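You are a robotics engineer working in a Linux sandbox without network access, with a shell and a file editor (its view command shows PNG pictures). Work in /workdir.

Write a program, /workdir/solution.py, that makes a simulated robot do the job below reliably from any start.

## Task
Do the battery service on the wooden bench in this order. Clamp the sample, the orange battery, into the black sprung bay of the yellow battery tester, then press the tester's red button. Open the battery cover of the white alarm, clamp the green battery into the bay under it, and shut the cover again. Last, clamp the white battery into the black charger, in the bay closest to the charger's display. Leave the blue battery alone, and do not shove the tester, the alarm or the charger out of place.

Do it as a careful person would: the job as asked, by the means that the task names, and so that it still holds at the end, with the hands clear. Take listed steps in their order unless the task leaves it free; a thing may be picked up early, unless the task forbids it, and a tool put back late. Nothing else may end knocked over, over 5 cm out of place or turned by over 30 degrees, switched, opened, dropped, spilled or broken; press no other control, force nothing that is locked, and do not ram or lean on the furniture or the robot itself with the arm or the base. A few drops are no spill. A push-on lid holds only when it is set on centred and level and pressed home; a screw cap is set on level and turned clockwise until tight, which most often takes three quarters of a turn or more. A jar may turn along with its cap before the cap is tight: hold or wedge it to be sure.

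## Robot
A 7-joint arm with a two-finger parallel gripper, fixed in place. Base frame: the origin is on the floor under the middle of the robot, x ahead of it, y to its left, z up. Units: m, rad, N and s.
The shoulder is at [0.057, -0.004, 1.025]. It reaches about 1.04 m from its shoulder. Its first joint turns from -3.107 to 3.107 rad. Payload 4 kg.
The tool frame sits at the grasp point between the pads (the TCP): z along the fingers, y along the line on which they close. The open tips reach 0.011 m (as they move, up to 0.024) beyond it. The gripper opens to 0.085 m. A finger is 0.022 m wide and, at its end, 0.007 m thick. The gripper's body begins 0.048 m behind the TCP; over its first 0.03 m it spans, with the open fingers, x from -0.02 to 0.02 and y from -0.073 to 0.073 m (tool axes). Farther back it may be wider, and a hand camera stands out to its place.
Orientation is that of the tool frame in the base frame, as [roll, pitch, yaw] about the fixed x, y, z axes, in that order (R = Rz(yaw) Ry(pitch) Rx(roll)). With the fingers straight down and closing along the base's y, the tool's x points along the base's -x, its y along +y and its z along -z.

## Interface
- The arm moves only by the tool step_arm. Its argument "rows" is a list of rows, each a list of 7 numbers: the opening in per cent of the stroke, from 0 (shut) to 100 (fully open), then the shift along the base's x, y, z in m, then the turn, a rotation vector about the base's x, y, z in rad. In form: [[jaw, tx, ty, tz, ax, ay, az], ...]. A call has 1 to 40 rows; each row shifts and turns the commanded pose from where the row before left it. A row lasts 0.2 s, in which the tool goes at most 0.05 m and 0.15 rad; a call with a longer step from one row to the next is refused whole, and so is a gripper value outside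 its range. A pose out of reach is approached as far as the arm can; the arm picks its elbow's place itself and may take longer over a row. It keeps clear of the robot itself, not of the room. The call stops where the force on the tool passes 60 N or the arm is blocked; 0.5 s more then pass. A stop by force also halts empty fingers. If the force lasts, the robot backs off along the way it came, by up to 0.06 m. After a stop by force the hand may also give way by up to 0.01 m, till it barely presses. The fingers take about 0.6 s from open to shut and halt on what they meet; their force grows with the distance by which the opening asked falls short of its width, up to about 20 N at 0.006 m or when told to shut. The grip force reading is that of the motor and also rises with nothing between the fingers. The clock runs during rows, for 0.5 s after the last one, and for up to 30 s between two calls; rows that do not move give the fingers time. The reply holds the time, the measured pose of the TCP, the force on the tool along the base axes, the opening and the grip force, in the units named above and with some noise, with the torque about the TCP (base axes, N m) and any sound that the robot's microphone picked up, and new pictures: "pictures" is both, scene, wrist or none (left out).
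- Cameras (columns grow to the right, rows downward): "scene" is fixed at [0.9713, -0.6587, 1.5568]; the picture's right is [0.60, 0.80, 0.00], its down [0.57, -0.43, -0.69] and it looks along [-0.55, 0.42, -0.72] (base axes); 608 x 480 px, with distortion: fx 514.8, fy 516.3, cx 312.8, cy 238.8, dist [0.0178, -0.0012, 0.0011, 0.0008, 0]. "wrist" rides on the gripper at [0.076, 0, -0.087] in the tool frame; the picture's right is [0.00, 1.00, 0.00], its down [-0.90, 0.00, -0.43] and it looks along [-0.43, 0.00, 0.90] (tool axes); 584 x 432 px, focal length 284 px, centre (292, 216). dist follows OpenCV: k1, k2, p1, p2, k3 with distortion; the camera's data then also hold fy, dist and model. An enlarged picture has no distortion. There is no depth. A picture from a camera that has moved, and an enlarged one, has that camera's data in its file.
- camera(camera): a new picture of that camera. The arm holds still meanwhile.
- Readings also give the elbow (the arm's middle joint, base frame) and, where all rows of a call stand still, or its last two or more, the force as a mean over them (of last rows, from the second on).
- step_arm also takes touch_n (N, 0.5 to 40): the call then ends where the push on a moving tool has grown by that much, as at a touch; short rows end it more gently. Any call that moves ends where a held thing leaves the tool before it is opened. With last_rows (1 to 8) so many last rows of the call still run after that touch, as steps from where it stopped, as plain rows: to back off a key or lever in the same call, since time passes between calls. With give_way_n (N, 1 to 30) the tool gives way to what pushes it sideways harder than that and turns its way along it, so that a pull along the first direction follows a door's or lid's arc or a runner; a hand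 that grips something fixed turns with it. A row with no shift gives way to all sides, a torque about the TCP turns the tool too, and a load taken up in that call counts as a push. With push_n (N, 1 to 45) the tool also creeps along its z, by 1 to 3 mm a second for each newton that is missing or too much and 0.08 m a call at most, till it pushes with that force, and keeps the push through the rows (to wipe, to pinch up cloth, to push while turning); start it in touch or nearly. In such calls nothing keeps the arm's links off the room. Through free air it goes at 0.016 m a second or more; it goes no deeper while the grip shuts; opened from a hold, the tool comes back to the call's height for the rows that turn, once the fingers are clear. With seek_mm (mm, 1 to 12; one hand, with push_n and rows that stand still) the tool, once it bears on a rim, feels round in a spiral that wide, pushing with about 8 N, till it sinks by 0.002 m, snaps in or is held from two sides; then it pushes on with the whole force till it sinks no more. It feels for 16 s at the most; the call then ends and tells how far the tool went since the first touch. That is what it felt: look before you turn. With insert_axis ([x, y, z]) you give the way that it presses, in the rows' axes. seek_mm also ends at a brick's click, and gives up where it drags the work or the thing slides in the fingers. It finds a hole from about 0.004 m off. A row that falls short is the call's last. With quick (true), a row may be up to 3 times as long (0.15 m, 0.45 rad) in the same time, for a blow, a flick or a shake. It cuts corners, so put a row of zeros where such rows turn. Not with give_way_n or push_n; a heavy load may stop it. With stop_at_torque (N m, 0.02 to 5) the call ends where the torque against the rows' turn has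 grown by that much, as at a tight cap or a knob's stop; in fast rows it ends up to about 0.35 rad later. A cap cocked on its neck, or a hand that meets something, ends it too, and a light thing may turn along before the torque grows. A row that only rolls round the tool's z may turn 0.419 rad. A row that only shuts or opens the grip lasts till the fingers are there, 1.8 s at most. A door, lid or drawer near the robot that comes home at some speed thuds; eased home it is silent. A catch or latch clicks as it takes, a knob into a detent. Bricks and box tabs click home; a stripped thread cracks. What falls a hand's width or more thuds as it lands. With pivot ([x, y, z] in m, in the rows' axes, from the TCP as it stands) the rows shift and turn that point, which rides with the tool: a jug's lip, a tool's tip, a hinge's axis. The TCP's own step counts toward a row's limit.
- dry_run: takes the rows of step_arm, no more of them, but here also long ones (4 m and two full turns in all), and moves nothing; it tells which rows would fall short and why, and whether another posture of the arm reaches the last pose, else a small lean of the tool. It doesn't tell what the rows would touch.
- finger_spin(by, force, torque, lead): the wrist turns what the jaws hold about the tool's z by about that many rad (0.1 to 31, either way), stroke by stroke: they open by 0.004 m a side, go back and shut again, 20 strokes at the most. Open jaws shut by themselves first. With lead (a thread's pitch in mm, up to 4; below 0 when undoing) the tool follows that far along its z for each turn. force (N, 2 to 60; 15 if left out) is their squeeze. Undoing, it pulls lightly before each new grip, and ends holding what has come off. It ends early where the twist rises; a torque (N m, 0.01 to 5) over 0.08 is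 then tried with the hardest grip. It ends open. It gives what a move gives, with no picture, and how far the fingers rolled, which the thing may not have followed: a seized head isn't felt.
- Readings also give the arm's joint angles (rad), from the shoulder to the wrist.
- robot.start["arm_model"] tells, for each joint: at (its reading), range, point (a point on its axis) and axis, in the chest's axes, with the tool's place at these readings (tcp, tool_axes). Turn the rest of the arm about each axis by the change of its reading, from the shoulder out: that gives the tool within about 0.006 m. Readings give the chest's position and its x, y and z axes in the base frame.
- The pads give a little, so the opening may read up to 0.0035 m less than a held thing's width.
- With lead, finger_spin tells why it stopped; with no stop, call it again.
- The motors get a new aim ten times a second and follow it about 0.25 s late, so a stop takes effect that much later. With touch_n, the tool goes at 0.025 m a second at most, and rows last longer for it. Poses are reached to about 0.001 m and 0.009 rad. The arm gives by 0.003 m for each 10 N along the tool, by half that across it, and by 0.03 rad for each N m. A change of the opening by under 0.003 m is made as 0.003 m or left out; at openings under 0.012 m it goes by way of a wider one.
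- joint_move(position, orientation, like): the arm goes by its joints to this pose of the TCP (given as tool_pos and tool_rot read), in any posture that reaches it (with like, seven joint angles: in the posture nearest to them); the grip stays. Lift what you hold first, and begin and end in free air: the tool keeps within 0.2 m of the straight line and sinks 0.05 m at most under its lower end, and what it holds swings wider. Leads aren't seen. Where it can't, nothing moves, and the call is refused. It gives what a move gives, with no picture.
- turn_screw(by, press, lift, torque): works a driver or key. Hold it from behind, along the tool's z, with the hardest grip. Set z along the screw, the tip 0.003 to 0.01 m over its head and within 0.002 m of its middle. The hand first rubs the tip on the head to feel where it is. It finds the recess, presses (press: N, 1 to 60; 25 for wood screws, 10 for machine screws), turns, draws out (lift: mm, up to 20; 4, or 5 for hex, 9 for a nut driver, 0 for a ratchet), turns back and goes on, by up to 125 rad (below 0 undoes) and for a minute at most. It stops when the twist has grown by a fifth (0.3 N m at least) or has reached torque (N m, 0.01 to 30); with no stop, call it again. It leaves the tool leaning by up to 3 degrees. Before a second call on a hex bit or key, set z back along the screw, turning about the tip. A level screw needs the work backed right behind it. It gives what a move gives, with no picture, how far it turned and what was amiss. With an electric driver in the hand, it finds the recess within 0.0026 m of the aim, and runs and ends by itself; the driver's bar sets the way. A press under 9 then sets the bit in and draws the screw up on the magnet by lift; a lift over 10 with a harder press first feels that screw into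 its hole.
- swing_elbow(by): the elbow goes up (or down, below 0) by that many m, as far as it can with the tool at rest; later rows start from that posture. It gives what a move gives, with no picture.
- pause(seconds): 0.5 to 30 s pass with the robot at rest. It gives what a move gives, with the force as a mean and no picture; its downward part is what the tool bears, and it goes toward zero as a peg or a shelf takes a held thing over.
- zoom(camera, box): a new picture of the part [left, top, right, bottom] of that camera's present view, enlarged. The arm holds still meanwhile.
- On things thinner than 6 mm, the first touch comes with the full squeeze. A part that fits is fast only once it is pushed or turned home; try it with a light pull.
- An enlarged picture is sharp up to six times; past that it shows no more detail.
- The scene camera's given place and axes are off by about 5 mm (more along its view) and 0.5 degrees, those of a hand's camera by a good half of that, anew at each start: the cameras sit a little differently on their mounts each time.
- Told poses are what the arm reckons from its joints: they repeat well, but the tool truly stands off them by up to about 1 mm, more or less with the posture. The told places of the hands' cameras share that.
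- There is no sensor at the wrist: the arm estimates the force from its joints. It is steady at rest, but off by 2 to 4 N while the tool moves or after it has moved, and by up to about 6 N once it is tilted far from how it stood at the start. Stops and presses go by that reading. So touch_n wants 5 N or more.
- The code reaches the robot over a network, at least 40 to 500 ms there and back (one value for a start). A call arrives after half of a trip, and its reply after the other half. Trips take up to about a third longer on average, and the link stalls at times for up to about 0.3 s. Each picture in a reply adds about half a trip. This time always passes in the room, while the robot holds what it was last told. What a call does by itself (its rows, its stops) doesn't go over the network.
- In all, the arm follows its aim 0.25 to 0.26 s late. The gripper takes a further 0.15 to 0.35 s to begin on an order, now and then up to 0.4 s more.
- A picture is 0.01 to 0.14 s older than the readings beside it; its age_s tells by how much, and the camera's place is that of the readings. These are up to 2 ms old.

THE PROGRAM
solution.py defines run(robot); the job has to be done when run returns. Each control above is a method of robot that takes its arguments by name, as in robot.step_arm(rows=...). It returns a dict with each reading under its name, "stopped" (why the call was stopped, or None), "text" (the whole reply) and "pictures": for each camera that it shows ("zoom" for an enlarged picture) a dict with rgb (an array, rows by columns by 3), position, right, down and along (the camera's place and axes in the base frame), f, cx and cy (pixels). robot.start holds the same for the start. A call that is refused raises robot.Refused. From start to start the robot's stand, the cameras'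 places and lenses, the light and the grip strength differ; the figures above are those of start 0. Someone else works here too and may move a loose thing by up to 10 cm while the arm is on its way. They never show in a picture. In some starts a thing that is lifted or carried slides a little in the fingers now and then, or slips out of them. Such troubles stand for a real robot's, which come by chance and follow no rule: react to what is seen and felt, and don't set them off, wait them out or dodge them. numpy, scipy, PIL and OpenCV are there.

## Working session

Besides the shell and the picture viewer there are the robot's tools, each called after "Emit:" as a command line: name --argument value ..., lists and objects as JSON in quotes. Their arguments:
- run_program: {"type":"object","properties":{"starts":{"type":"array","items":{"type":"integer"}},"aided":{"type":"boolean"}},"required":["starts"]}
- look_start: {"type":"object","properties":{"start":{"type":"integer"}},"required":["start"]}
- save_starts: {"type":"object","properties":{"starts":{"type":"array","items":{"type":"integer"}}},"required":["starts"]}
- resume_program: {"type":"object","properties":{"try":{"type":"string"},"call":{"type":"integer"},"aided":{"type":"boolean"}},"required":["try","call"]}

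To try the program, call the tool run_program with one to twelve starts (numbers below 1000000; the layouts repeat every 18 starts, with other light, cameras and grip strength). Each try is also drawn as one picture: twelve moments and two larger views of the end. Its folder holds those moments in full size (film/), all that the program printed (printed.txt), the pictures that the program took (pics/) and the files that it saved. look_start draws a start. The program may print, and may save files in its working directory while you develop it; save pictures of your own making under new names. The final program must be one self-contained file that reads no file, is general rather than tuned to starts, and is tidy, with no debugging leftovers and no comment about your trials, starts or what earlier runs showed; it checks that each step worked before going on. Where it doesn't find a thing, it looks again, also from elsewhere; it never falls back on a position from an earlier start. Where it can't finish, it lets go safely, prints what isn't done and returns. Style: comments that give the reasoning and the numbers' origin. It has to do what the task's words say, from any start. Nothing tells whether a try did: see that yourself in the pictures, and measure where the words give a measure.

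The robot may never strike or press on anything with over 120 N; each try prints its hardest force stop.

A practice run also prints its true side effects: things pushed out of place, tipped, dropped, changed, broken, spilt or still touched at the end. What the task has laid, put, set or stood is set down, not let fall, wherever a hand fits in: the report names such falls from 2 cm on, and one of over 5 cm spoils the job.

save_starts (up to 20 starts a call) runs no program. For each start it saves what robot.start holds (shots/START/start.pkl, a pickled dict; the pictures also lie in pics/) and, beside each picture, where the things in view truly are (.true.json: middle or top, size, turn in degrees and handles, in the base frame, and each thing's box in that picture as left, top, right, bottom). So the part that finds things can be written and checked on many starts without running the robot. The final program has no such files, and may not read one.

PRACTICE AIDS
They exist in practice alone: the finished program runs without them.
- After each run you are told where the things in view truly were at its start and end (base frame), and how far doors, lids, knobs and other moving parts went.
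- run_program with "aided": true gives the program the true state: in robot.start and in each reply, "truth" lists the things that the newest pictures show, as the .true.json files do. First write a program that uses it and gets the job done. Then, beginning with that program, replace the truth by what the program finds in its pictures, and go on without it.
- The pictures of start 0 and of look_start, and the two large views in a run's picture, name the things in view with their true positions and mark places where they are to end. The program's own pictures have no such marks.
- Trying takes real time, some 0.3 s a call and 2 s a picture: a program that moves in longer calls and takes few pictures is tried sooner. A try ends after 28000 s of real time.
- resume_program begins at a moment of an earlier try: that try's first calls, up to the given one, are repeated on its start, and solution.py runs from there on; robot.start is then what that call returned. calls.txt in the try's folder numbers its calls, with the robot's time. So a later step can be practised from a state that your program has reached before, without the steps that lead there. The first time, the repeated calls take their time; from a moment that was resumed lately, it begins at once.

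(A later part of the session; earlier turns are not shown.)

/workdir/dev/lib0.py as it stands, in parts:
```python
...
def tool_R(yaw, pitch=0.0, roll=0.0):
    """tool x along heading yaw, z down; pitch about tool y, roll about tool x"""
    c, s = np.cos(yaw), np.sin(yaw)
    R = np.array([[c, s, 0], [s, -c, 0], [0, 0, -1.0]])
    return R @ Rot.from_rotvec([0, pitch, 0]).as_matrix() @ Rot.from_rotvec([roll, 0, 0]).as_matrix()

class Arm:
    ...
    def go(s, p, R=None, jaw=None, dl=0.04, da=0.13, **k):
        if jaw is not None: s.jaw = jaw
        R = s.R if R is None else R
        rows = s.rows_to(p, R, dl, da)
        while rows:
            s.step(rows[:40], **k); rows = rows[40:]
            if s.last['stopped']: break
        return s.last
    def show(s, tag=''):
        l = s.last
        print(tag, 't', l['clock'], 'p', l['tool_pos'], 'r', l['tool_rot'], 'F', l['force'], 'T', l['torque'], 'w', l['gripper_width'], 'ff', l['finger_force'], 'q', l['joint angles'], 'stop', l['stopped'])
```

Emit:
run_program --starts '[0]' --aided true

```text
start 0: the program ran to its end; ended at 21 s after 27 calls; force stops 0; side effects: none; picture: runs/002_start0/film.png
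truly, at the start (base frame, m): rechargeable battery middle [0.519, -0.273, 0.857], turned 135.0 degrees; battery tester bay top [0.553, -0.072, 0.866], turned 45.0 degrees; battery tester test button middle [0.598, -0.081, 0.868], slid to -0.0 (shut 0.0, open 0.002); alarm battery cover middle [0.458, -0.522, 0.882], turned to -0.0 degrees (shut 0.0, open 105.0); rechargeable battery middle [0.364, -0.329, 0.857], turned -45.0 degrees; alarm battery bay top [0.457, -0.521, 0.862], turned -135.0 degrees; rechargeable battery middle [0.442, -0.195, 0.857], turned 135.0 degrees; charger front bay top [0.749, -0.446, 0.87], turned -135.0 degrees; battery tester middle [0.567, -0.087, 0.863], turned 45.0 degrees; blusher brush middle [0.714, -0.134, 0.863], turned 50.0 degrees; rechargeable battery middle [0.35, -0.244, 0.857], turned 135.0 degrees
truly, at the end (base frame, m): rechargeable battery middle [0.519, -0.273, 0.857], turned 135.0 degrees; battery tester bay top [0.553, -0.072, 0.866], turned 45.0 degrees; battery tester test button middle [0.598, -0.081, 0.868], slid to -0.0 (shut 0.0, open 0.002); alarm battery cover middle [0.458, -0.522, 0.882], turned to -0.0 degrees (shut 0.0, open 105.0); alarm battery bay top [0.457, -0.521, 0.862], turned -135.0 degrees; rechargeable battery middle [0.442, -0.195, 0.857], turned 135.0 degrees; charger front bay top [0.749, -0.446, 0.87], turned -135.0 degrees; carbon monoxide alarm middle [0.437, -0.5, 0.866], turned -135.0 degrees; alarm test button middle [0.405, -0.5, 0.884], slid to -0.0 (shut 0.0, open 0.002); toothbrush head middle [0.656, -0.578, 1.05], turned -135.0 degrees; electric toothbrush middle [0.657, -0.58, 0.937], turned -135.0 degrees; toothbrush charger middle [0.657, -0.58, 0.866], turned -135.0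 degrees; dental retainer middle [0.55, -0.649, 0.855], turned -135.0 degrees; battery charger middle [0.753, -0.449, 0.865], turned -135.0 degrees; water jug middle [0.636, -0.728, 0.922], turned 145.0 degrees; toothbrush charger cord middle [0.721, -0.679, 0.86]
truly, parts that move: battery tester test button slides from 0 (shut) to 2 (open) mm: -0 at the start, -0 to -0 on the way, -0 at the end; alarm battery cover turns from 0 (shut) to 105 (open) degrees: -0 at the start, -0 to -0 on the way, -0 at the end; steriliser box start button slides from 0 (shut) to 2 (open) mm: -0 at the start, -0 to -0 on the way, -0 at the end; battery tester bay spring slides from 0 (shut) to 2 (open) mm: -0 at the start, -0 to -0 on the way, -0 at the end; alarm test button slides from 0 (shut) to 2 (open) mm: -0 at the start, -0 to -0 on the way, -0 at the end
, 1.025]
chest axes: [[1.0, 0.0, 0.0], [0.0, 1.0, 0.0], [0.0, 0.0, 1.0]]
2.00 times; it has an f, cx and cy of its own
{'position': array([ 0.3736, -0.4368,  1.068 ]), 'right': array([0.707 , 0.7072, 0.0038]), 'down': array([ 0.6364, -0.6385,  0.4328]), 'along': array([ 0.3085, -0.3036, -0.9015]), 'f': 568.3, 'cx': 292.0, 'cy': 216.0, 'age_s': 0.051, 'rgb': (432, 584, 3)}
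look t 17.6 p [0.4255, -0.493, 0.9829] r [-3.14, 0.009, 2.684] F [-0.3, 0.1, -1.1] T [-0.11, -0.09, 0.18] w 0.0853 ff 0.1 q [-1.267, 1.307, -1.99, 0.853, 1.644, 2.049, 3.06] stop None
clock: 17.6
tool_pos: [0.4255, -0.493, 0.9829]
tool_rot: [-3.14, 0.009, 2.684]
force: [-0.3, 0.1, -1.1]
torque: [-0.11, -0.09, 0.18]
gripper_width: 0.0853
finger_force: 0.1
joint angles: [-1.267, 1.307, -1.99, 0.853, 1.644, 2.049, 3.06]
elbow: [0.1679, -0.39, 1.1401]
out of reach, approached as far as the arm can: row 4 (row 4: joint 6, 7 at its end (1 is at the shoulder); short by 0.002 m and 0.122 rad)
joints allow a turn about the tool's z of: [6.109, 0.0]
chest position: [0.0001, -0.0, 1.025]
chest axes: [[1.0, 0.0, 0.0], [0.0, 1.0, 0.0], [0.0, 0.0, 1.0]]
2.00 times; it has an f, cx and cy of its own
{'position': array([ 0.358 , -0.4581,  1.0678]), 'right': array([ 4.418e-01,  8.971e-01, -7.000e-04]), 'down': array([ 0.8066, -0.3969,  0.438 ]), 'along': array([ 0.3926, -0.1941, -0.899 ]), 'f': 568.3, 'cx': 292.0, 'cy': 216.0, 'age_s': 0.023, 'rgb': (432, 584, 3)}
look t 19.9 p [0.527, -0.4719, 0.9855] r [-3.141, 0.012, 2.571] F [0.3, 0.6, -0.8] T [-0.09, -0.06, 0.15] w 0.0853 ff 0.0 q [-0.979, 1.239, -1.794, 0.464, 1.618, 1.955, 3.058] stop None
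clock: 19.9
tool_pos: [0.527, -0.4719, 0.9855]
tool_rot: [-3.141, 0.012, 2.571]
force: [0.3, 0.6, -0.8]
torque: [-0.09, -0.06, 0.15]
gripper_width: 0.0853
finger_force: 0.0
joint angles: [-0.979, 1.239, -1.794, 0.464, 1.618, 1.955, 3.058]
elbow: [0.2699, -0.3361, 1.168]
out of reach, approached as far as the arm can: row 3 (row 3: joint 7 at its end (1 is at the shoulder); short by 0.016 m and 0.017 rad)
joints allow a turn about the tool's z of: [6.109, 0.0]
chest position: [0.0001, -0.0, 1.025]
chest axes: [[1.0, 0.0001, 0.0], [-0.0001, 1.0, 0.0], [0.0, 0.0, 1.0]]
2.00 times; it has an f, cx and cy of its own
{'position': array([ 0.4632, -0.4301,  1.0708]), 'right': array([0.5422, 0.8403, 0.0009]), 'down': array([ 0.7539, -0.4869,  0.441 ]), 'along': array([ 0.3711, -0.2384, -0.8975]), 'f': 568.3, 'cx': 292.0, 'cy': 216.0, 'age_s': 0.039, 'rgb': (432, 584, 3)}
```

```bash
cd /workdir; ls runs/* runs/002_start0/*; cat runs/002_start0/calls.txt; grep -E "^look|reach|allow" runs/002_start0/printed.txt
```

```text
runs/002_start0/calls.txt
runs/002_start0/film.png
runs/002_start0/printed.txt
runs/002_start0/solution.py

runs/002_start0:
calls.txt
film
film.png
pics
printed.txt
solution.py

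runs/002_start0/film:
00_0s.png
01_0s.png
02_7s.png
03_7s.png
04_7s.png
05_13s.png
06_13s.png
07_19s.png
08_19s.png
09_19s.png
10_21s.png
11_21s.png

runs/002_start0/pics:
000_scene.json
000_scene.png
000_wrist.json
000_wrist.png
003_wrist.json
003_wrist.png
004_zoom.json
004_zoom.png
007_wrist.json
007_wrist.png
008_zoom.json
008_zoom.png
010_wrist.json
010_wrist.png
011_zoom.json
011_zoom.png
013_wrist.json
013_wrist.png
014_zoom.json
014_zoom.png
017_wrist.json
017_wrist.png
018_zoom.json
018_zoom.png
020_wrist.json
020_wrist.png
021_zoom.json
021_zoom.png
023_wrist.json
023_wrist.png
024_zoom.json
024_zoom.png
028_wrist.json
028_wrist.png
029_zoom.json
029_zoom.png
1 1.3 s step_arm
2 3.8 s step_arm
3 3.8 s camera
4 4.0 s zoom
5 7.0 s step_arm
6 7.1 s camera
7 7.2 s zoom
8 9.1 s step_arm
9 9.2 s camera
10 9.3 s zoom
11 10.7 s step_arm
12 10.7 s camera
13 10.9 s zoom
14 13.1 s step_arm
15 13.1 s camera
16 13.2 s zoom
17 14.9 s step_arm
18 15.0 s camera
19 15.1 s zoom
20 17.6 s step_arm
21 17.6 s camera
22 17.8 s zoom
23 18.6 s step_arm
24 19.9 s step_arm
25 20.0 s camera
26 20.1 s zoom
27 21.0 s step_arm
look t 3.8 p [0.5536, -0.077, 0.9676] r [-3.138, 0.0, -2.428] F [0.0, 0.3, -0.6] T [0.17, 0.12, 0.28] w 0.0853 ff 0.0 q [-0.703, 1.34, -2.026, 1.407, 1.398, 2.051, 3.058] stop None
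out of reach, approached as far as the arm can: row 7 (row 7: joint 6, 7 at its end (1 is at the shoulder); short by 0.021 m and 0.07 rad)
joints allow a turn about the tool's z of: [6.283, 0.0]
look t 7.0 p [0.564, -0.0831, 0.9545] r [-3.138, 0.003, 2.358] F [-0.7, 0.7, -0.5] T [-0.12, -0.12, 0.26] w 0.0853 ff 0.0 q [-0.782, 1.08, -1.58, 1.384, 1.093, 1.669, 1.73] stop None
joints allow a turn about the tool's z of: [6.283, -1.396]
look t 9.1 p [0.5143, -0.2689, 0.9418] r [3.135, -0.001, 2.355] F [-0.8, 1.4, 0.2] T [-0.17, -0.13, 0.05] w 0.0853 ff 0.0 q [-1.127, 1.147, -1.614, 1.337, 1.161, 1.7, 2.108] stop None
joints allow a turn about the tool's z of: [6.283, -1.047]
look t 10.7 p [0.4384, -0.1915, 0.9417] r [-3.137, -0.002, 2.354] F [0.5, -0.1, 0.4] T [0.01, 0.09, 0.05] w 0.0853 ff 0.1 q [-1.232, 1.08, -1.709, 1.71, 1.065, 1.63, 1.827] stop None
joints allow a turn about the tool's z of: [5.76, -1.396]
look t 13.1 p [0.3604, -0.3239, 0.9414] r [3.142, -0.004, 2.356] F [1.0, 0.9, -1.3] T [-0.13, 0.3, 0.13] w 0.0853 ff 0.0 q [-1.546, 1.157, -1.766, 1.653, 1.134, 1.717, 2.176] stop None
joints allow a turn about the tool's z of: [6.283, -0.873]
look t 14.9 p [0.4269, -0.4906, 0.9819] r [3.135, -0.002, 2.358] F [0.1, 0.8, -1.3] T [-0.04, -0.07, 0.01] w 0.0853 ff 0.1 q [-1.302, 1.162, -1.59, 0.84, 1.264, 1.852, 2.772] stop None
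joints allow a turn about the tool's z of: [6.109, -0.175]
look t 17.6 p [0.4255, -0.493, 0.9829] r [-3.14, 0.009, 2.684] F [-0.3, 0.1, -1.1] T [-0.11, -0.09, 0.18] w 0.0853 ff 0.1 q [-1.267, 1.307, -1.99, 0.853, 1.644, 2.049, 3.06] stop None
out of reach, approached as far as the arm can: row 4 (row 4: joint 6, 7 at its end (1 is at the shoulder); short by 0.002 m and 0.122 rad)
joints allow a turn about the tool's z of: [6.109, 0.0]
look t 19.9 p [0.527, -0.4719, 0.9855] r [-3.141, 0.012, 2.571] F [0.3, 0.6, -0.8] T [-0.09, -0.06, 0.15] w 0.0853 ff 0.0 q [-0.979, 1.239, -1.794, 0.464, 1.618, 1.955, 3.058] stop None
out of reach, approached as far as the arm can: row 3 (row 3: joint 7 at its end (1 is at the shoulder); short by 0.016 m and 0.017 rad)
joints allow a turn about the tool's z of: [6.109, 0.0]
```

View /workdir/runs/002_start0/film.png

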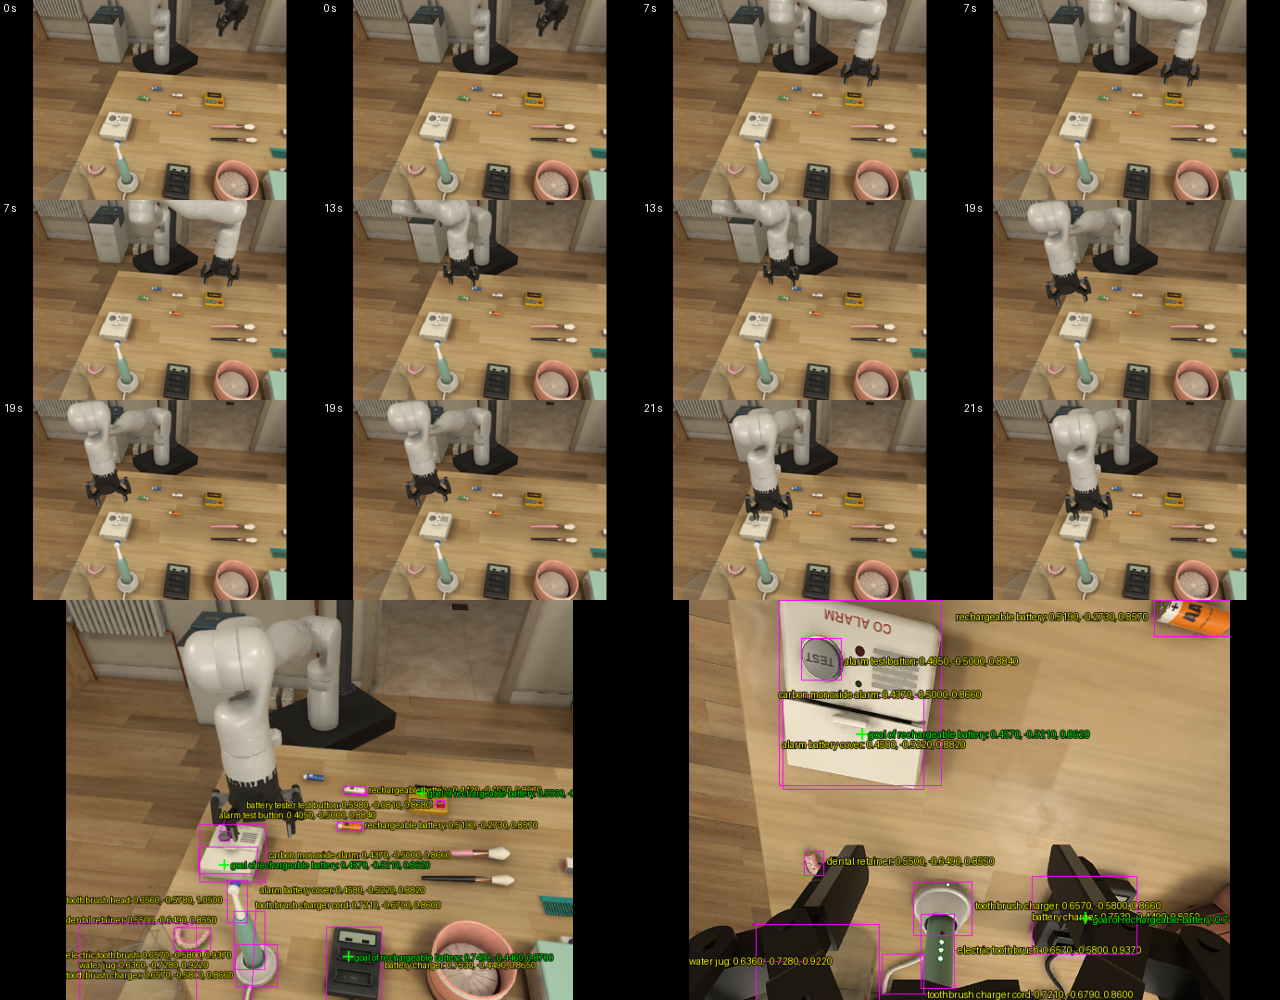

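```bash
cd /workdir; cat > dev/mont.py <<'EOF'
import sys
from PIL import Image, ImageDraw
out=sys.argv[1]; cols=int(sys.argv[2]); fs=sys.argv[3:]
ims=[Image.open(f).convert('RGB') for f in fs]
w=max(i.size[0] for i in ims); h=max(i.size[1] for i in ims)
M=Image.new('RGB',(w*cols,h*((len(ims)+cols-1)//cols)))
for i,im in enumerate(ims):
    M.paste(im,(w*(i%cols),h*(i//cols)))
    ImageDraw.Draw(M).text((w*(i%cols)+3,h*(i//cols)+3),'/'.join(fs[i].split('/')[-3:]),fill=(0,255,255))
M.save(out)
EOF
python3 dev/mont.py /tmp/a.png 3 runs/002_start0/pics/*zoom.png
```

```text
(no output)
```

View /tmp/a.png

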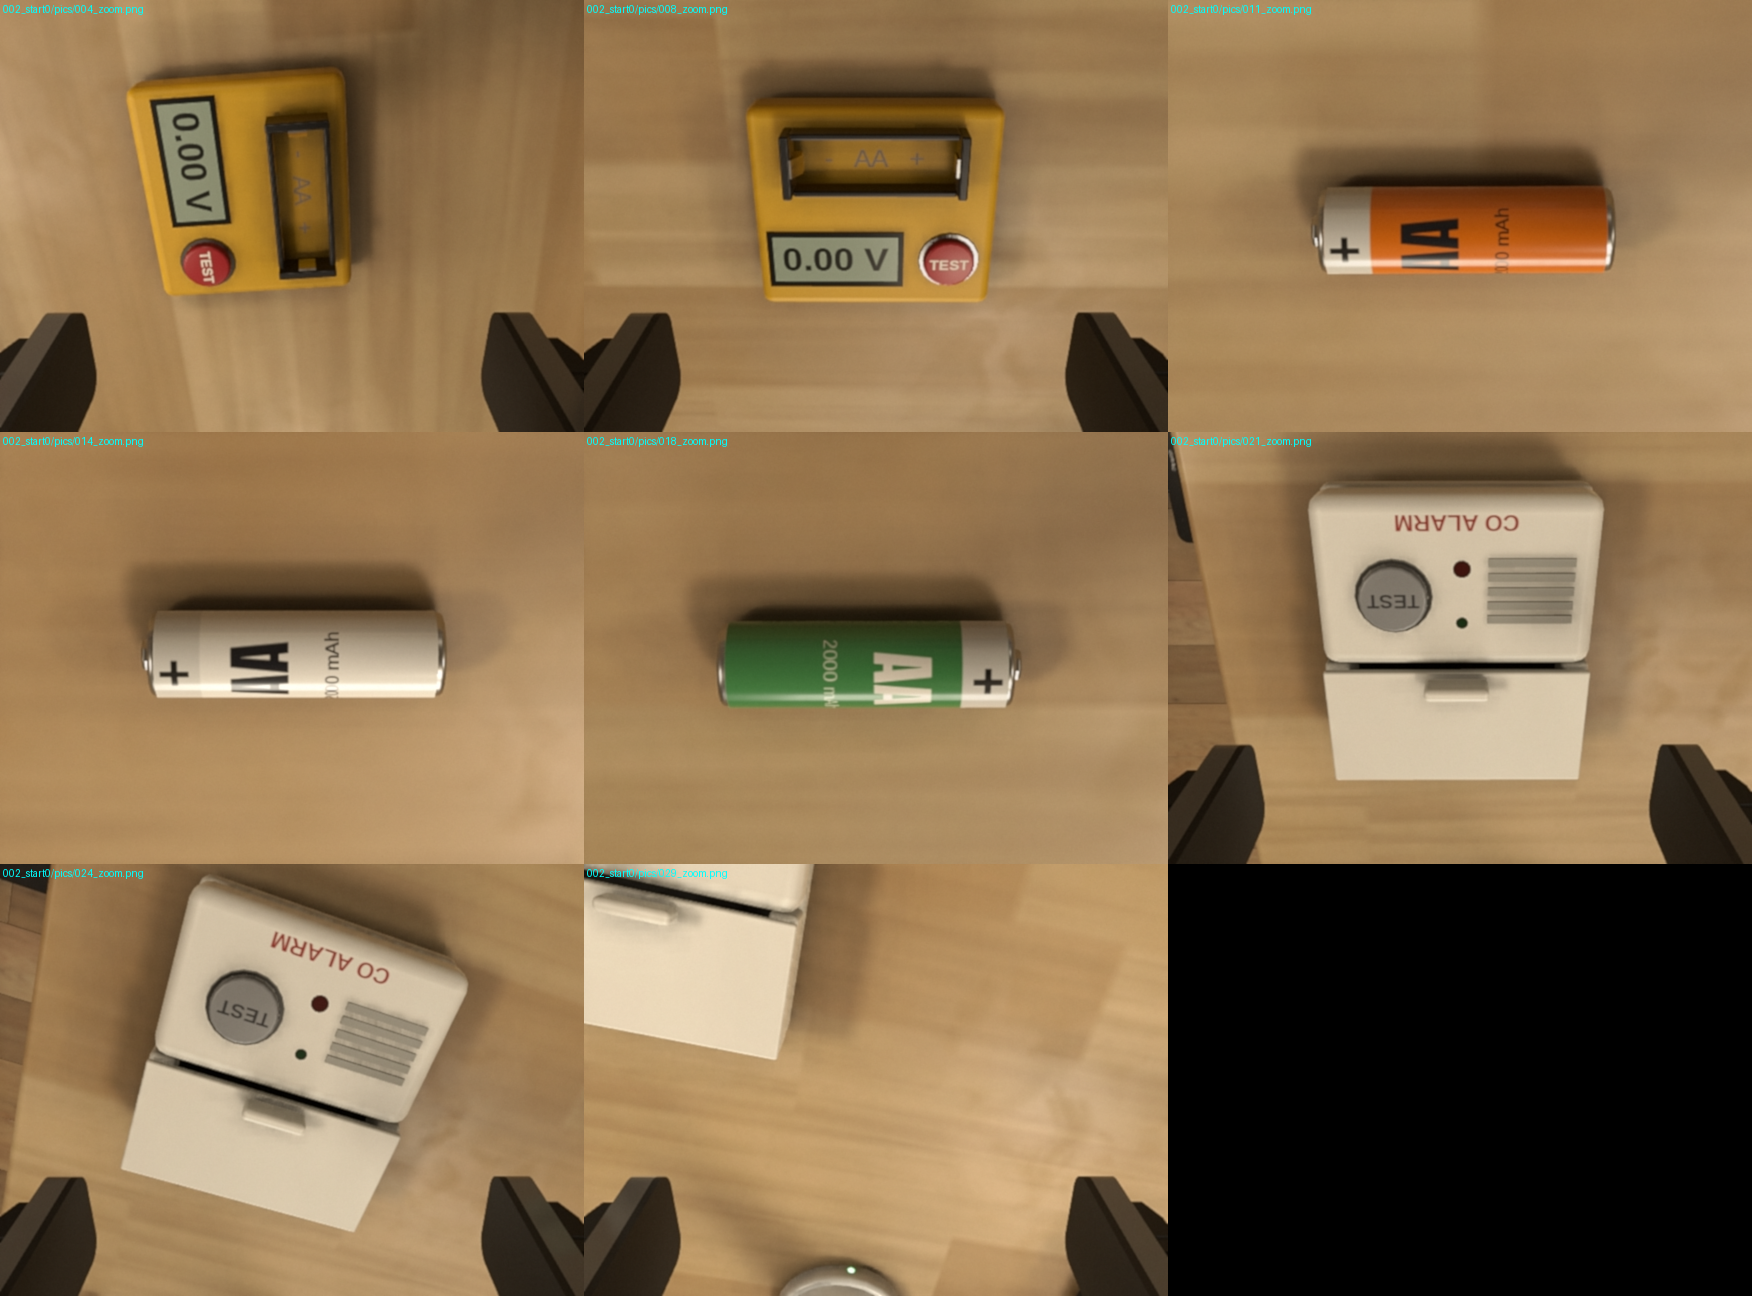

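```bash
cd /workdir; cat >> dev/lib0.py <<'EOF'

class Kin:
    def __init__(s, start):
        m = start['arm_model']
        s.q0 = np.array(m['at']); s.rng = np.array(m['range'])
        s.pt = np.array(m['point']); s.ax = np.array(m['axis']); s.ax /= np.linalg.norm(s.ax, axis=1)[:, None]
        s.tcp = np.array(m['tcp']); s.R0 = np.array(m['tool_axes']).T
        s.c = np.array(start['chest position'])
    def fk(s, q):
        R = np.eye(3); t = np.zeros(3); pts = []
        for i in range(7):
            pts.append(R @ s.pt[i] + t + s.c)
            Ri = Rot.from_rotvec(s.ax[i]*(q[i]-s.q0[i])).as_matrix()
            t = t + R @ (s.pt[i] - Ri @ s.pt[i]); R = R @ Ri
        return R @ s.tcp + t + s.c, R @ s.R0, pts
    def natural(s, p, R):
        from scipy.optimize import least_squares
        az = np.arctan2(p[1], p[0]-0.06)
        yaw = np.arctan2(R[1,0], R[0,0])
        q7 = (yaw-az+np.pi) % (2*np.pi) - np.pi
        q = np.array([az, 0.6, 0, 1.3, 0, 1.2, np.clip(q7,-3,3)])
        def f(q):
            pp, RR, _ = s.fk(q)
            return np.r_[(pp-p)*10, Rot.from_matrix(RR @ R.T).as_rotvec(), 0.02*q[2]]
        r = least_squares(f, q, bounds=(s.rng[:,0]+0.02, s.rng[:,1]-0.02))
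        return r.x, np.linalg.norm(r.fun[:6])

def jmove(a, kin, p, R):
    q, e = kin.natural(np.array(p), R)
    print('jmove', np.round(p,3), np.round(q,2), round(e,4))
    a.last = a.r.joint_move(position=[float(v) for v in p], orientation=[float(v) for v in Rot.from_matrix(R).as_euler('xyz')], like=[float(v) for v in q])
    a.show('jm')
EOF
python3 - <<'EOF'
import pickle,sys
sys.path.insert(0,'dev')
from lib0 import *
for s in range(18):
    d=pickle.load(open(f'shots/{s}/start.pkl','rb'))
    k=Kin(d)
    d2=pickle.load(open(f'shots/{(s+1)%18}/start.pkl','rb'))
    p,R,_=k.fk(d2['joint angles'])
    print(s,np.round(p-d2['tool_pos'],4), np.round(Rot.from_matrix(R@Rot.from_euler('xyz',d2['tool_rot']).as_matrix().T).as_rotvec(),3))
for p in [(0.553,-0.072,0.9),(0.75,-0.446,0.9),(0.75,-0.446,1.0),(0.75,-0.446,1.1),(0.457,-0.52,0.9),(0.25,-0.29,0.88)]:
    for y in (45,-135):
        q,e=k.natural(np.array(p),tool_R(np.radians(y)));print(p,y,q.round(2),round(e,4))
EOF
```

```text
0 [0.0003 0.0003 0.0002] [-0.    -0.002  0.   ]
1 [0.0007 0.0006 0.0005] [-0.    -0.002  0.001]
2 [-0.0003 -0.0005  0.0001] [-0.     0.    -0.001]
3 [-0.0003  0.      0.0002] [ 0.002  0.001 -0.002]
4 [-0.0008 -0.0003 -0.0001] [ 0.001  0.001 -0.002]
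5 [-0.0004  0.0003  0.0001] [ 0.001  0.001 -0.001]
6 [-0.0006  0.     -0.0005] [-0.     0.001  0.002]
7 [-0.      0.0001  0.0003] [-0.  0. -0.]
8 [ 0.0006 -0.0003  0.0009] [-0.002 -0.001 -0.001]
9 [-0.0005 -0.0003 -0.    ] [ 0.    -0.    -0.002]
10 [-0.0012 -0.0005  0.0008] [-0.002  0.001 -0.001]
11 [-0.0007  0.0004  0.0001] [-0.     0.     0.001]
12 [ 0.0008  0.0006 -0.    ] [ 0.001 -0.001  0.001]
13 [-0.0001 -0.0003  0.0005] [-0.    -0.001  0.002]
14 [ 0.     -0.0002  0.0001] [-0.    -0.002 -0.001]
15 [-0.0003  0.0003  0.0003] [ 0.  0. -0.]
16 [-0.0003  0.0003  0.0004] [0.    0.001 0.001]
17 [ 0.     -0.0003 -0.0001] [-0.001  0.001  0.001]
(0.553, -0.072, 0.9) 45 [-0.15  0.58 -0.    1.55  0.    1.01  0.93] 0.0
(0.553, -0.072, 0.9) -135 [-0.15  0.58 -0.    1.55  0.    1.01 -2.21] 0.0
(0.75, -0.446, 0.9) 45 [-0.55  1.31  0.85  0.05 -0.85  1.48  1.38] 0.3305
(0.75, -0.446, 0.9) -135 [-0.55  1.31  0.85  0.05 -0.85  1.48 -1.76] 0.3305
(0.75, -0.446, 1.0) 45 [-0.55  1.19  1.02  0.05 -1.01  1.53  1.38] 0.4192
(0.75, -0.446, 1.0) -135 [-0.55  1.19  1.02  0.05 -1.01  1.53 -1.76] 0.4193
(0.75, -0.446, 1.1) 45 [-0.54  1.07  1.2   0.05 -1.18  1.53  1.38] 0.5434
(0.75, -0.446, 1.1) -135 [-0.54  1.07  1.2   0.05 -1.18  1.53 -1.76] 0.5434
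(0.457, -0.52, 0.9) 45 [-0.92  0.96  0.    0.79  0.    1.39  1.71] 0.0
(0.457, -0.52, 0.9) -135 [-0.92  0.96  0.    0.79  0.    1.39 -1.44] 0.0
(0.25, -0.29, 0.88) 45 [-1.    0.33 -0.    2.08  0.    0.73  1.78] 0.0
(0.25, -0.29, 0.88) -135 [-0.99  0.33 -0.    2.08  0.    0.73 -1.36] 0.0
```

```bash
cd /workdir; cat dev/lib0.py > solution.py; cat >> solution.py <<'EOF'

def run(robot):
    a = Arm(robot); kin = Kin(robot.start)
    def pose(target, yaw, dist, pitch=0.0, roll=0.0):
        R = tool_R(np.radians(yaw), np.radians(pitch), np.radians(roll))
        along = R @ np.array([-0.43, 0, 0.903])
        cam = np.array(target) - along*dist
        return cam - R @ np.array([0.076, 0, -0.087]), R
    def look(target, yaw, dist, pitch=0.0, roll=0.0, z=3):
        p, R = pose(target, yaw, dist, pitch, roll)
        a.go(p, R); a.show('look')
        robot.pause(seconds=0.5)
        r = robot.zoom(camera='wrist', box=[292-292/z, 216-216/z, 292+292/z, 216+216/z])
    tb = [0.447,-0.037,0.870]; cb=[0.643,-0.41,0.874]; al=[0.345,-0.48,0.885]
    jmove(a, kin, [0.43,-0.1,1.1], tool_R(np.radians(-45)))
    look(tb, -45, 0.16, 25.5, z=3.5)
    look(tb, -45, 0.17, -10, z=3.5)
    look(tb, -45, 0.20, -35, z=4)
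    look(tb, 45, 0.20, -25, z=5)
    look(tb, 45, 0.16, 25.5, z=3.5)
    look(tb, -45, 0.2, 0, z=2)
    look(tb, -135, 0.20, -25, z=5)
    a.go(a.p+[0,0,0.1])
    look(al, -45, 0.25, 0, z=2)
    look(al, -45, 0.19, 25.5, z=2)
    look(al, 45, 0.22, -30, z=4)
    a.go(a.p+[0,0,0.1])
    jmove(a, kin, [0.5,-0.3,1.1], tool_R(np.radians(-45)))
    look(cb, -45, 0.20, 25.5, z=2)
    look(cb, -45, 0.17, 25.5, z=3.5)
    look(cb, -45, 0.19, 60, z=3.5)
    a.go(a.p+[0,0,0.1])
EOF
python3 - <<'EOF'
import pickle,sys
sys.path.insert(0,'dev')
from lib0 import *
d=pickle.load(open(f'shots/1/start.pkl','rb'));k=Kin(d)
def pose(target, yaw, dist, pitch=0.0, roll=0.0,z=0):
        R = tool_R(np.radians(yaw), np.radians(pitch), np.radians(roll))
        along = R @ np.array([-0.43, 0, 0.903])
        cam = np.array(target) - along*dist
        p=cam - R @ np.array([0.076, 0, -0.087])
        q,e=k.natural(p,R)
        print(yaw,pitch,'p',p.round(3),'along',along.round(2),'z',R[:,2].round(2),'cam',cam.round(3),q.round(2),round(e,3))
tb = [0.447,-0.037,0.870]; cb=[0.643,-0.41,0.874]; al=[0.345,-0.48,0.885]
for l in open('solution.py'):
    if l.startswith('    look('): eval(l.strip().replace('look','pose'))
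EOF
```

```text
-45 25.5 p [ 0.425 -0.015  0.919] along [ 0. -0. -1.] z [ 0.3 -0.3 -0.9] cam [ 0.447 -0.037  1.03 ] [ 0.28  0.19 -0.    2.25  0.73  0.6  -1.65] 0.0
-45 -10 p [ 0.453 -0.043  0.936] along [-0.41  0.41 -0.81] z [-0.12  0.12 -0.98] cam [ 0.517 -0.107  1.008] [-0.19  0.42 -0.    1.71 -0.11  1.15 -0.55] 0.0
-45 -35 p [ 0.491 -0.081  0.941] along [-0.62  0.62 -0.49] z [-0.41  0.41 -0.82] cam [ 0.57  -0.16   0.969] [-0.36  0.81 -0.    1.16 -0.24  1.73 -0.4 ] 0.0
45 -25 p [ 0.481 -0.003  0.951] along [-0.55 -0.55 -0.64] z [-0.3  -0.3  -0.91] cam [0.556 0.072 0.997] [0.17 0.61 0.   1.42 0.25 1.48 0.55] 0.0
45 25.5 p [ 0.425 -0.059  0.919] along [ 0.  0. -1.] z [ 0.3  0.3 -0.9] cam [ 0.447 -0.037  1.03 ] [-0.52  0.25 -0.    2.17 -0.68  0.72  1.82] 0.0
-45 0 p [ 0.454 -0.044  0.964] along [-0.3  0.3 -0.9] z [ 0.  0. -1.] cam [ 0.508 -0.098  1.051] [-0.12  0.3  -0.    1.79  0.    1.06 -0.67] 0.0
-135 -25 p [ 0.413 -0.071  0.951] along [ 0.55  0.55 -0.64] z [ 0.3   0.3  -0.91] cam [ 0.338 -0.146  0.997] [-0.57  0.17 -0.    2.12 -0.59  0.84 -1.39] 0.0
-45 0 p [ 0.367 -0.502  1.024] along [-0.3  0.3 -0.9] z [ 0.  0. -1.] cam [ 0.421 -0.556  1.111] [-1.02  0.71  0.    0.89  0.    1.54  0.24] 0.0
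-45 25.5 p [ 0.323 -0.458  0.964] along [ 0. -0. -1.] z [ 0.3 -0.3 -0.9] cam [ 0.345 -0.48   1.075] [-1.14  0.34 -0.    1.83 -0.28  0.57  0.56] 0.0
45 -30 p [ 0.396 -0.429  0.972] along [-0.58 -0.58 -0.57] z [-0.35 -0.35 -0.87] cam [ 0.473 -0.352  1.01 ] [-0.63  0.66  0.    1.3   0.53  1.32  1.24] 0.0
-45 25.5 p [ 0.621 -0.388  0.963] along [ 0. -0. -1.] z [ 0.3 -0.3 -0.9] cam [ 0.643 -0.41   1.074] [-0.56  0.66  0.    1.28  0.14  0.77 -0.3 ] 0.0
-45 25.5 p [ 0.621 -0.388  0.933] along [ 0. -0. -1.] z [ 0.3 -0.3 -0.9] cam [ 0.643 -0.41   1.044] [-0.56  0.69  0.    1.33  0.15  0.69 -0.31] 0.0
-45 60 p [ 0.593 -0.36   0.921] along [ 0.4  -0.4  -0.82] z [ 0.61 -0.61 -0.5 ] cam [ 0.567 -0.334  1.031] [-0.46  0.64  0.    2.07 -0.47 -0.65  0.22] 0.0
```

Emit:
run_program --starts '[1]' --aided true

```text
start 1: the program ran to its end; ended at 68 s after 44 calls; force stops 0; side effects: none; picture: runs/003_start1/film.png
truly, at the start (base frame, m): rechargeable battery middle [0.413, -0.237, 0.857], turned 135.0 degrees; battery tester bay top [0.447, -0.037, 0.866], turned 45.0 degrees; battery tester test button middle [0.492, -0.045, 0.868], slid to -0.0 (shut 0.0, open 0.002); alarm battery cover middle [0.352, -0.487, 0.882], turned to -0.0 degrees (shut 0.0, open 105.0); rechargeable battery middle [0.258, -0.293, 0.857], turned -45.0 degrees; alarm battery bay top [0.351, -0.485, 0.862], turned -135.0 degrees; rechargeable battery middle [0.336, -0.159, 0.857], turned 135.0 degrees; charger front bay top [0.643, -0.41, 0.87], turned -135.0 degrees; battery tester middle [0.461, -0.051, 0.863], turned 45.0 degrees; rechargeable battery middle [0.244, -0.209, 0.857], turned 135.0 degrees; blusher brush middle [0.608, -0.099, 0.863], turned 50.0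 degrees; foundation brush middle [0.651, -0.142, 0.86], turned 50.0 degrees
truly, at the end (base frame, m): rechargeable battery middle [0.413, -0.237, 0.857], turned 135.0 degrees; battery tester bay top [0.447, -0.037, 0.866], turned 45.0 degrees; battery tester test button middle [0.492, -0.045, 0.868], slid to -0.0 (shut 0.0, open 0.002); alarm battery cover middle [0.352, -0.487, 0.882], turned to -0.0 degrees (shut 0.0, open 105.0); rechargeable battery middle [0.258, -0.293, 0.857], turned -45.0 degrees; alarm battery bay top [0.351, -0.485, 0.862], turned -135.0 degrees; rechargeable battery middle [0.336, -0.159, 0.857], turned 135.0 degrees; charger front bay top [0.643, -0.41, 0.87], turned -135.0 degrees; charger front bay spring middle [0.661, -0.392, 0.876], slid to -0.0 (shut 0.0, open 0.002); battery charger middle [0.647, -0.414, 0.865], turned -135.0 degrees; charger rear bay spring middle [0.686, -0.417, 0.876], slid to -0.0 (shut 0.0, open 0.002); electric toothbrush power button middle [0.54, -0.534, 0.957], slid to -0.0 (shut 0.0, open 0.002); toothbrush head middle [0.55, -0.543, 1.05], turned -135.0 degrees; electric toothbrush middle [0.551, -0.545, 0.937], turned -135.0 degrees; brush washer power button middle [0.722, -0.248, 0.89], slid to -0.0 (shut 0.0, open 0.002); brush washer ribbed disc middle [0.771, -0.297, 0.894], turned to -0.0 degrees (shut 0.0, open 360.0)
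truly, parts that move: battery tester test button slides from 0 (shut) to 2 (open) mm: -0 at the start, -0 to -0 on the way, -0 at the end; alarm battery cover turns from 0 (shut) to 105 (open) degrees: -0 at the start, -0 to -0 on the way, -0 at the end; brush washer power button slides from 0 (shut) to 2 (open) mm: -0 at the start, -0 to -0 on the way, -0 at the end; alarm test button slides from 0 (shut) to 2 (open) mm: -0 at the start, -0 to -0 on the way, -0 at the end; brush washer ribbed disc turns from 0 (shut) to 360 (open) degrees: -0 at the start, -0 to -0 on the way, -0 at the end; steriliser box start button slides from 0 (shut) to 2 (open) mm: -0 at the start, -0 to -0 on the way, -0 at the end; battery tester bay spring slides from 0 (shut) to 2 (open) mm: -0 at the start, -0 to -0 on the way, -0 at the end; electric toothbrush power button slides from 0 (shut) to 2 (open) mm: -0 at the start, -0 to -0 on the way, -0 at the end
look t 14.8 p [0.4535, -0.0428, 0.9363] r [-3.133, 0.176, -0.786] F [-1.5, -2.0, -0.2] T [0.22, 0.0, -0.02] w 0.0853 ff 0.1 q [-0.236, 0.422, -0.058, 1.712, -0.091, 1.148, -0.562] stop None
look t 17.7 p [0.4901, -0.0813, 0.9408] r [3.14, 0.606, -0.782] F [-1.5, -1.0, 2.1] T [-0.13, -0.22, 0.03] w 0.0853 ff 0.1 q [-0.389, 0.805, -0.068, 1.166, -0.204, 1.724, -0.428] stop None
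look t 22.3 p [0.4815, -0.0016, 0.9514] r [3.138, 0.438, 0.784] F [-2.3, -0.4, 4.2] T [0.1, -0.46, -0.02] w 0.0853 ff 0.0 q [-0.028, 0.637, -0.347, 1.412, 0.408, 1.532, 0.387] stop None
look t 26.0 p [0.4244, -0.0594, 0.9183] r [3.14, -0.445, 0.789] F [-0.3, -0.5, -0.9] T [0.06, 0.08, -0.02] w 0.0853 ff 0.0 q [-1.222, 0.382, -0.89, 2.15, -0.211, 0.578, 1.351] stop None
look t 30.6 p [0.4545, -0.0439, 0.9634] r [3.141, -0.002, -0.794] F [-1.6, 0.4, -0.1] T [-0.19, -0.25, -0.15] w 0.0853 ff 0.0 q [-0.328, 0.314, -0.281, 1.78, 0.098, 1.061, -0.78] stop None
look t 35.3 p [0.4127, -0.071, 0.9504] r [-3.133, 0.443, -2.349] F [-0.9, 0.2, -0.1] T [0.0, -0.03, -0.03] w 0.0853 ff 0.1 q [-0.595, 0.171, -0.028, 2.131, -0.597, 0.827, -1.375] stop None
look t 41.5 p [0.3668, -0.503, 1.0232] r [3.14, -0.002, -0.789] F [0.0, -0.7, 0.5] T [0.0, 0.14, -0.02] w 0.0853 ff 0.1 q [-1.052, 0.712, -0.068, 0.894, 0.045, 1.532, 0.211] stop None
look t 44.5 p [0.3228, -0.4563, 0.9643] r [-3.138, -0.451, -0.784] F [-0.3, -0.8, 0.3] T [0.18, 0.03, -0.14] w 0.0853 ff 0.0 q [-1.293, 0.351, -0.199, 1.831, -0.15, 0.548, 0.449] stop None
look t 49.4 p [0.396, -0.4304, 0.9724] r [3.137, 0.527, 0.784] F [-1.8, -0.1, 2.9] T [0.05, -0.32, 0.04] w 0.0853 ff 0.1 q [-0.756, 0.674, -0.241, 1.293, 0.677, 1.377, 1.143] stop None
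jmove [ 0.5 -0.3  1.1] [-0.6   0.55 -0.    0.94  0.    1.65 -0.18] 0.0
jm t 57.2 p [0.5002, -0.2998, 1.1] r [3.14, 0.002, -0.785] F [-0.8, -3.0, 0.8] T [0.28, 0.0, -0.1] w 0.0853 ff 0.0 q [-0.593, 0.55, 0.012, 0.939, -0.005, 1.655, -0.182] stop None
look t 59.4 p [0.6207, -0.3883, 0.9628] r [-3.135, -0.448, -0.789] F [-0.7, 1.5, 0.9] T [-0.3, -0.01, -0.32] w 0.0853 ff 0.1 q [-0.532, 0.658, 0.061, 1.29, 0.072, 0.756, -0.257] stop None
look t 61.6 p [0.6205, -0.3879, 0.9345] r [3.138, -0.445, -0.785] F [-3.2, -1.0, 0.2] T [0.06, -0.33, -0.1] w 0.0853 ff 0.1 q [-0.522, 0.689, 0.073, 1.33, 0.079, 0.691, -0.269] stop None
look t 65.0 p [0.5931, -0.3595, 0.9196] r [3.133, -1.045, -0.775] F [-1.2, -0.3, -0.4] T [-0.11, -0.06, -0.06] w 0.0853 ff 0.1 q [0.0, 0.728, 0.665, 2.087, 0.012, -0.55, -0.496] stop None
```

```bash
cd /workdir; ls runs/003_start1/pics/*zoom.png; python3 dev/mont.py /tmp/a.png 3 $(ls runs/003_start1/pics/*zoom.png | head -6);python3 dev/mont.py /tmp/b.png 3 $(ls runs/003_start1/pics/*zoom.png | tail -7)
```

```text
runs/003_start1/pics/005_zoom.png
runs/003_start1/pics/009_zoom.png
runs/003_start1/pics/012_zoom.png
runs/003_start1/pics/016_zoom.png
runs/003_start1/pics/019_zoom.png
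runs/003_start1/pics/023_zoom.png
runs/003_start1/pics/027_zoom.png
runs/003_start1/pics/032_zoom.png
runs/003_start1/pics/035_zoom.png
runs/003_start1/pics/039_zoom.png
runs/003_start1/pics/045_zoom.png
runs/003_start1/pics/049_zoom.png
runs/003_start1/pics/052_zoom.png
```

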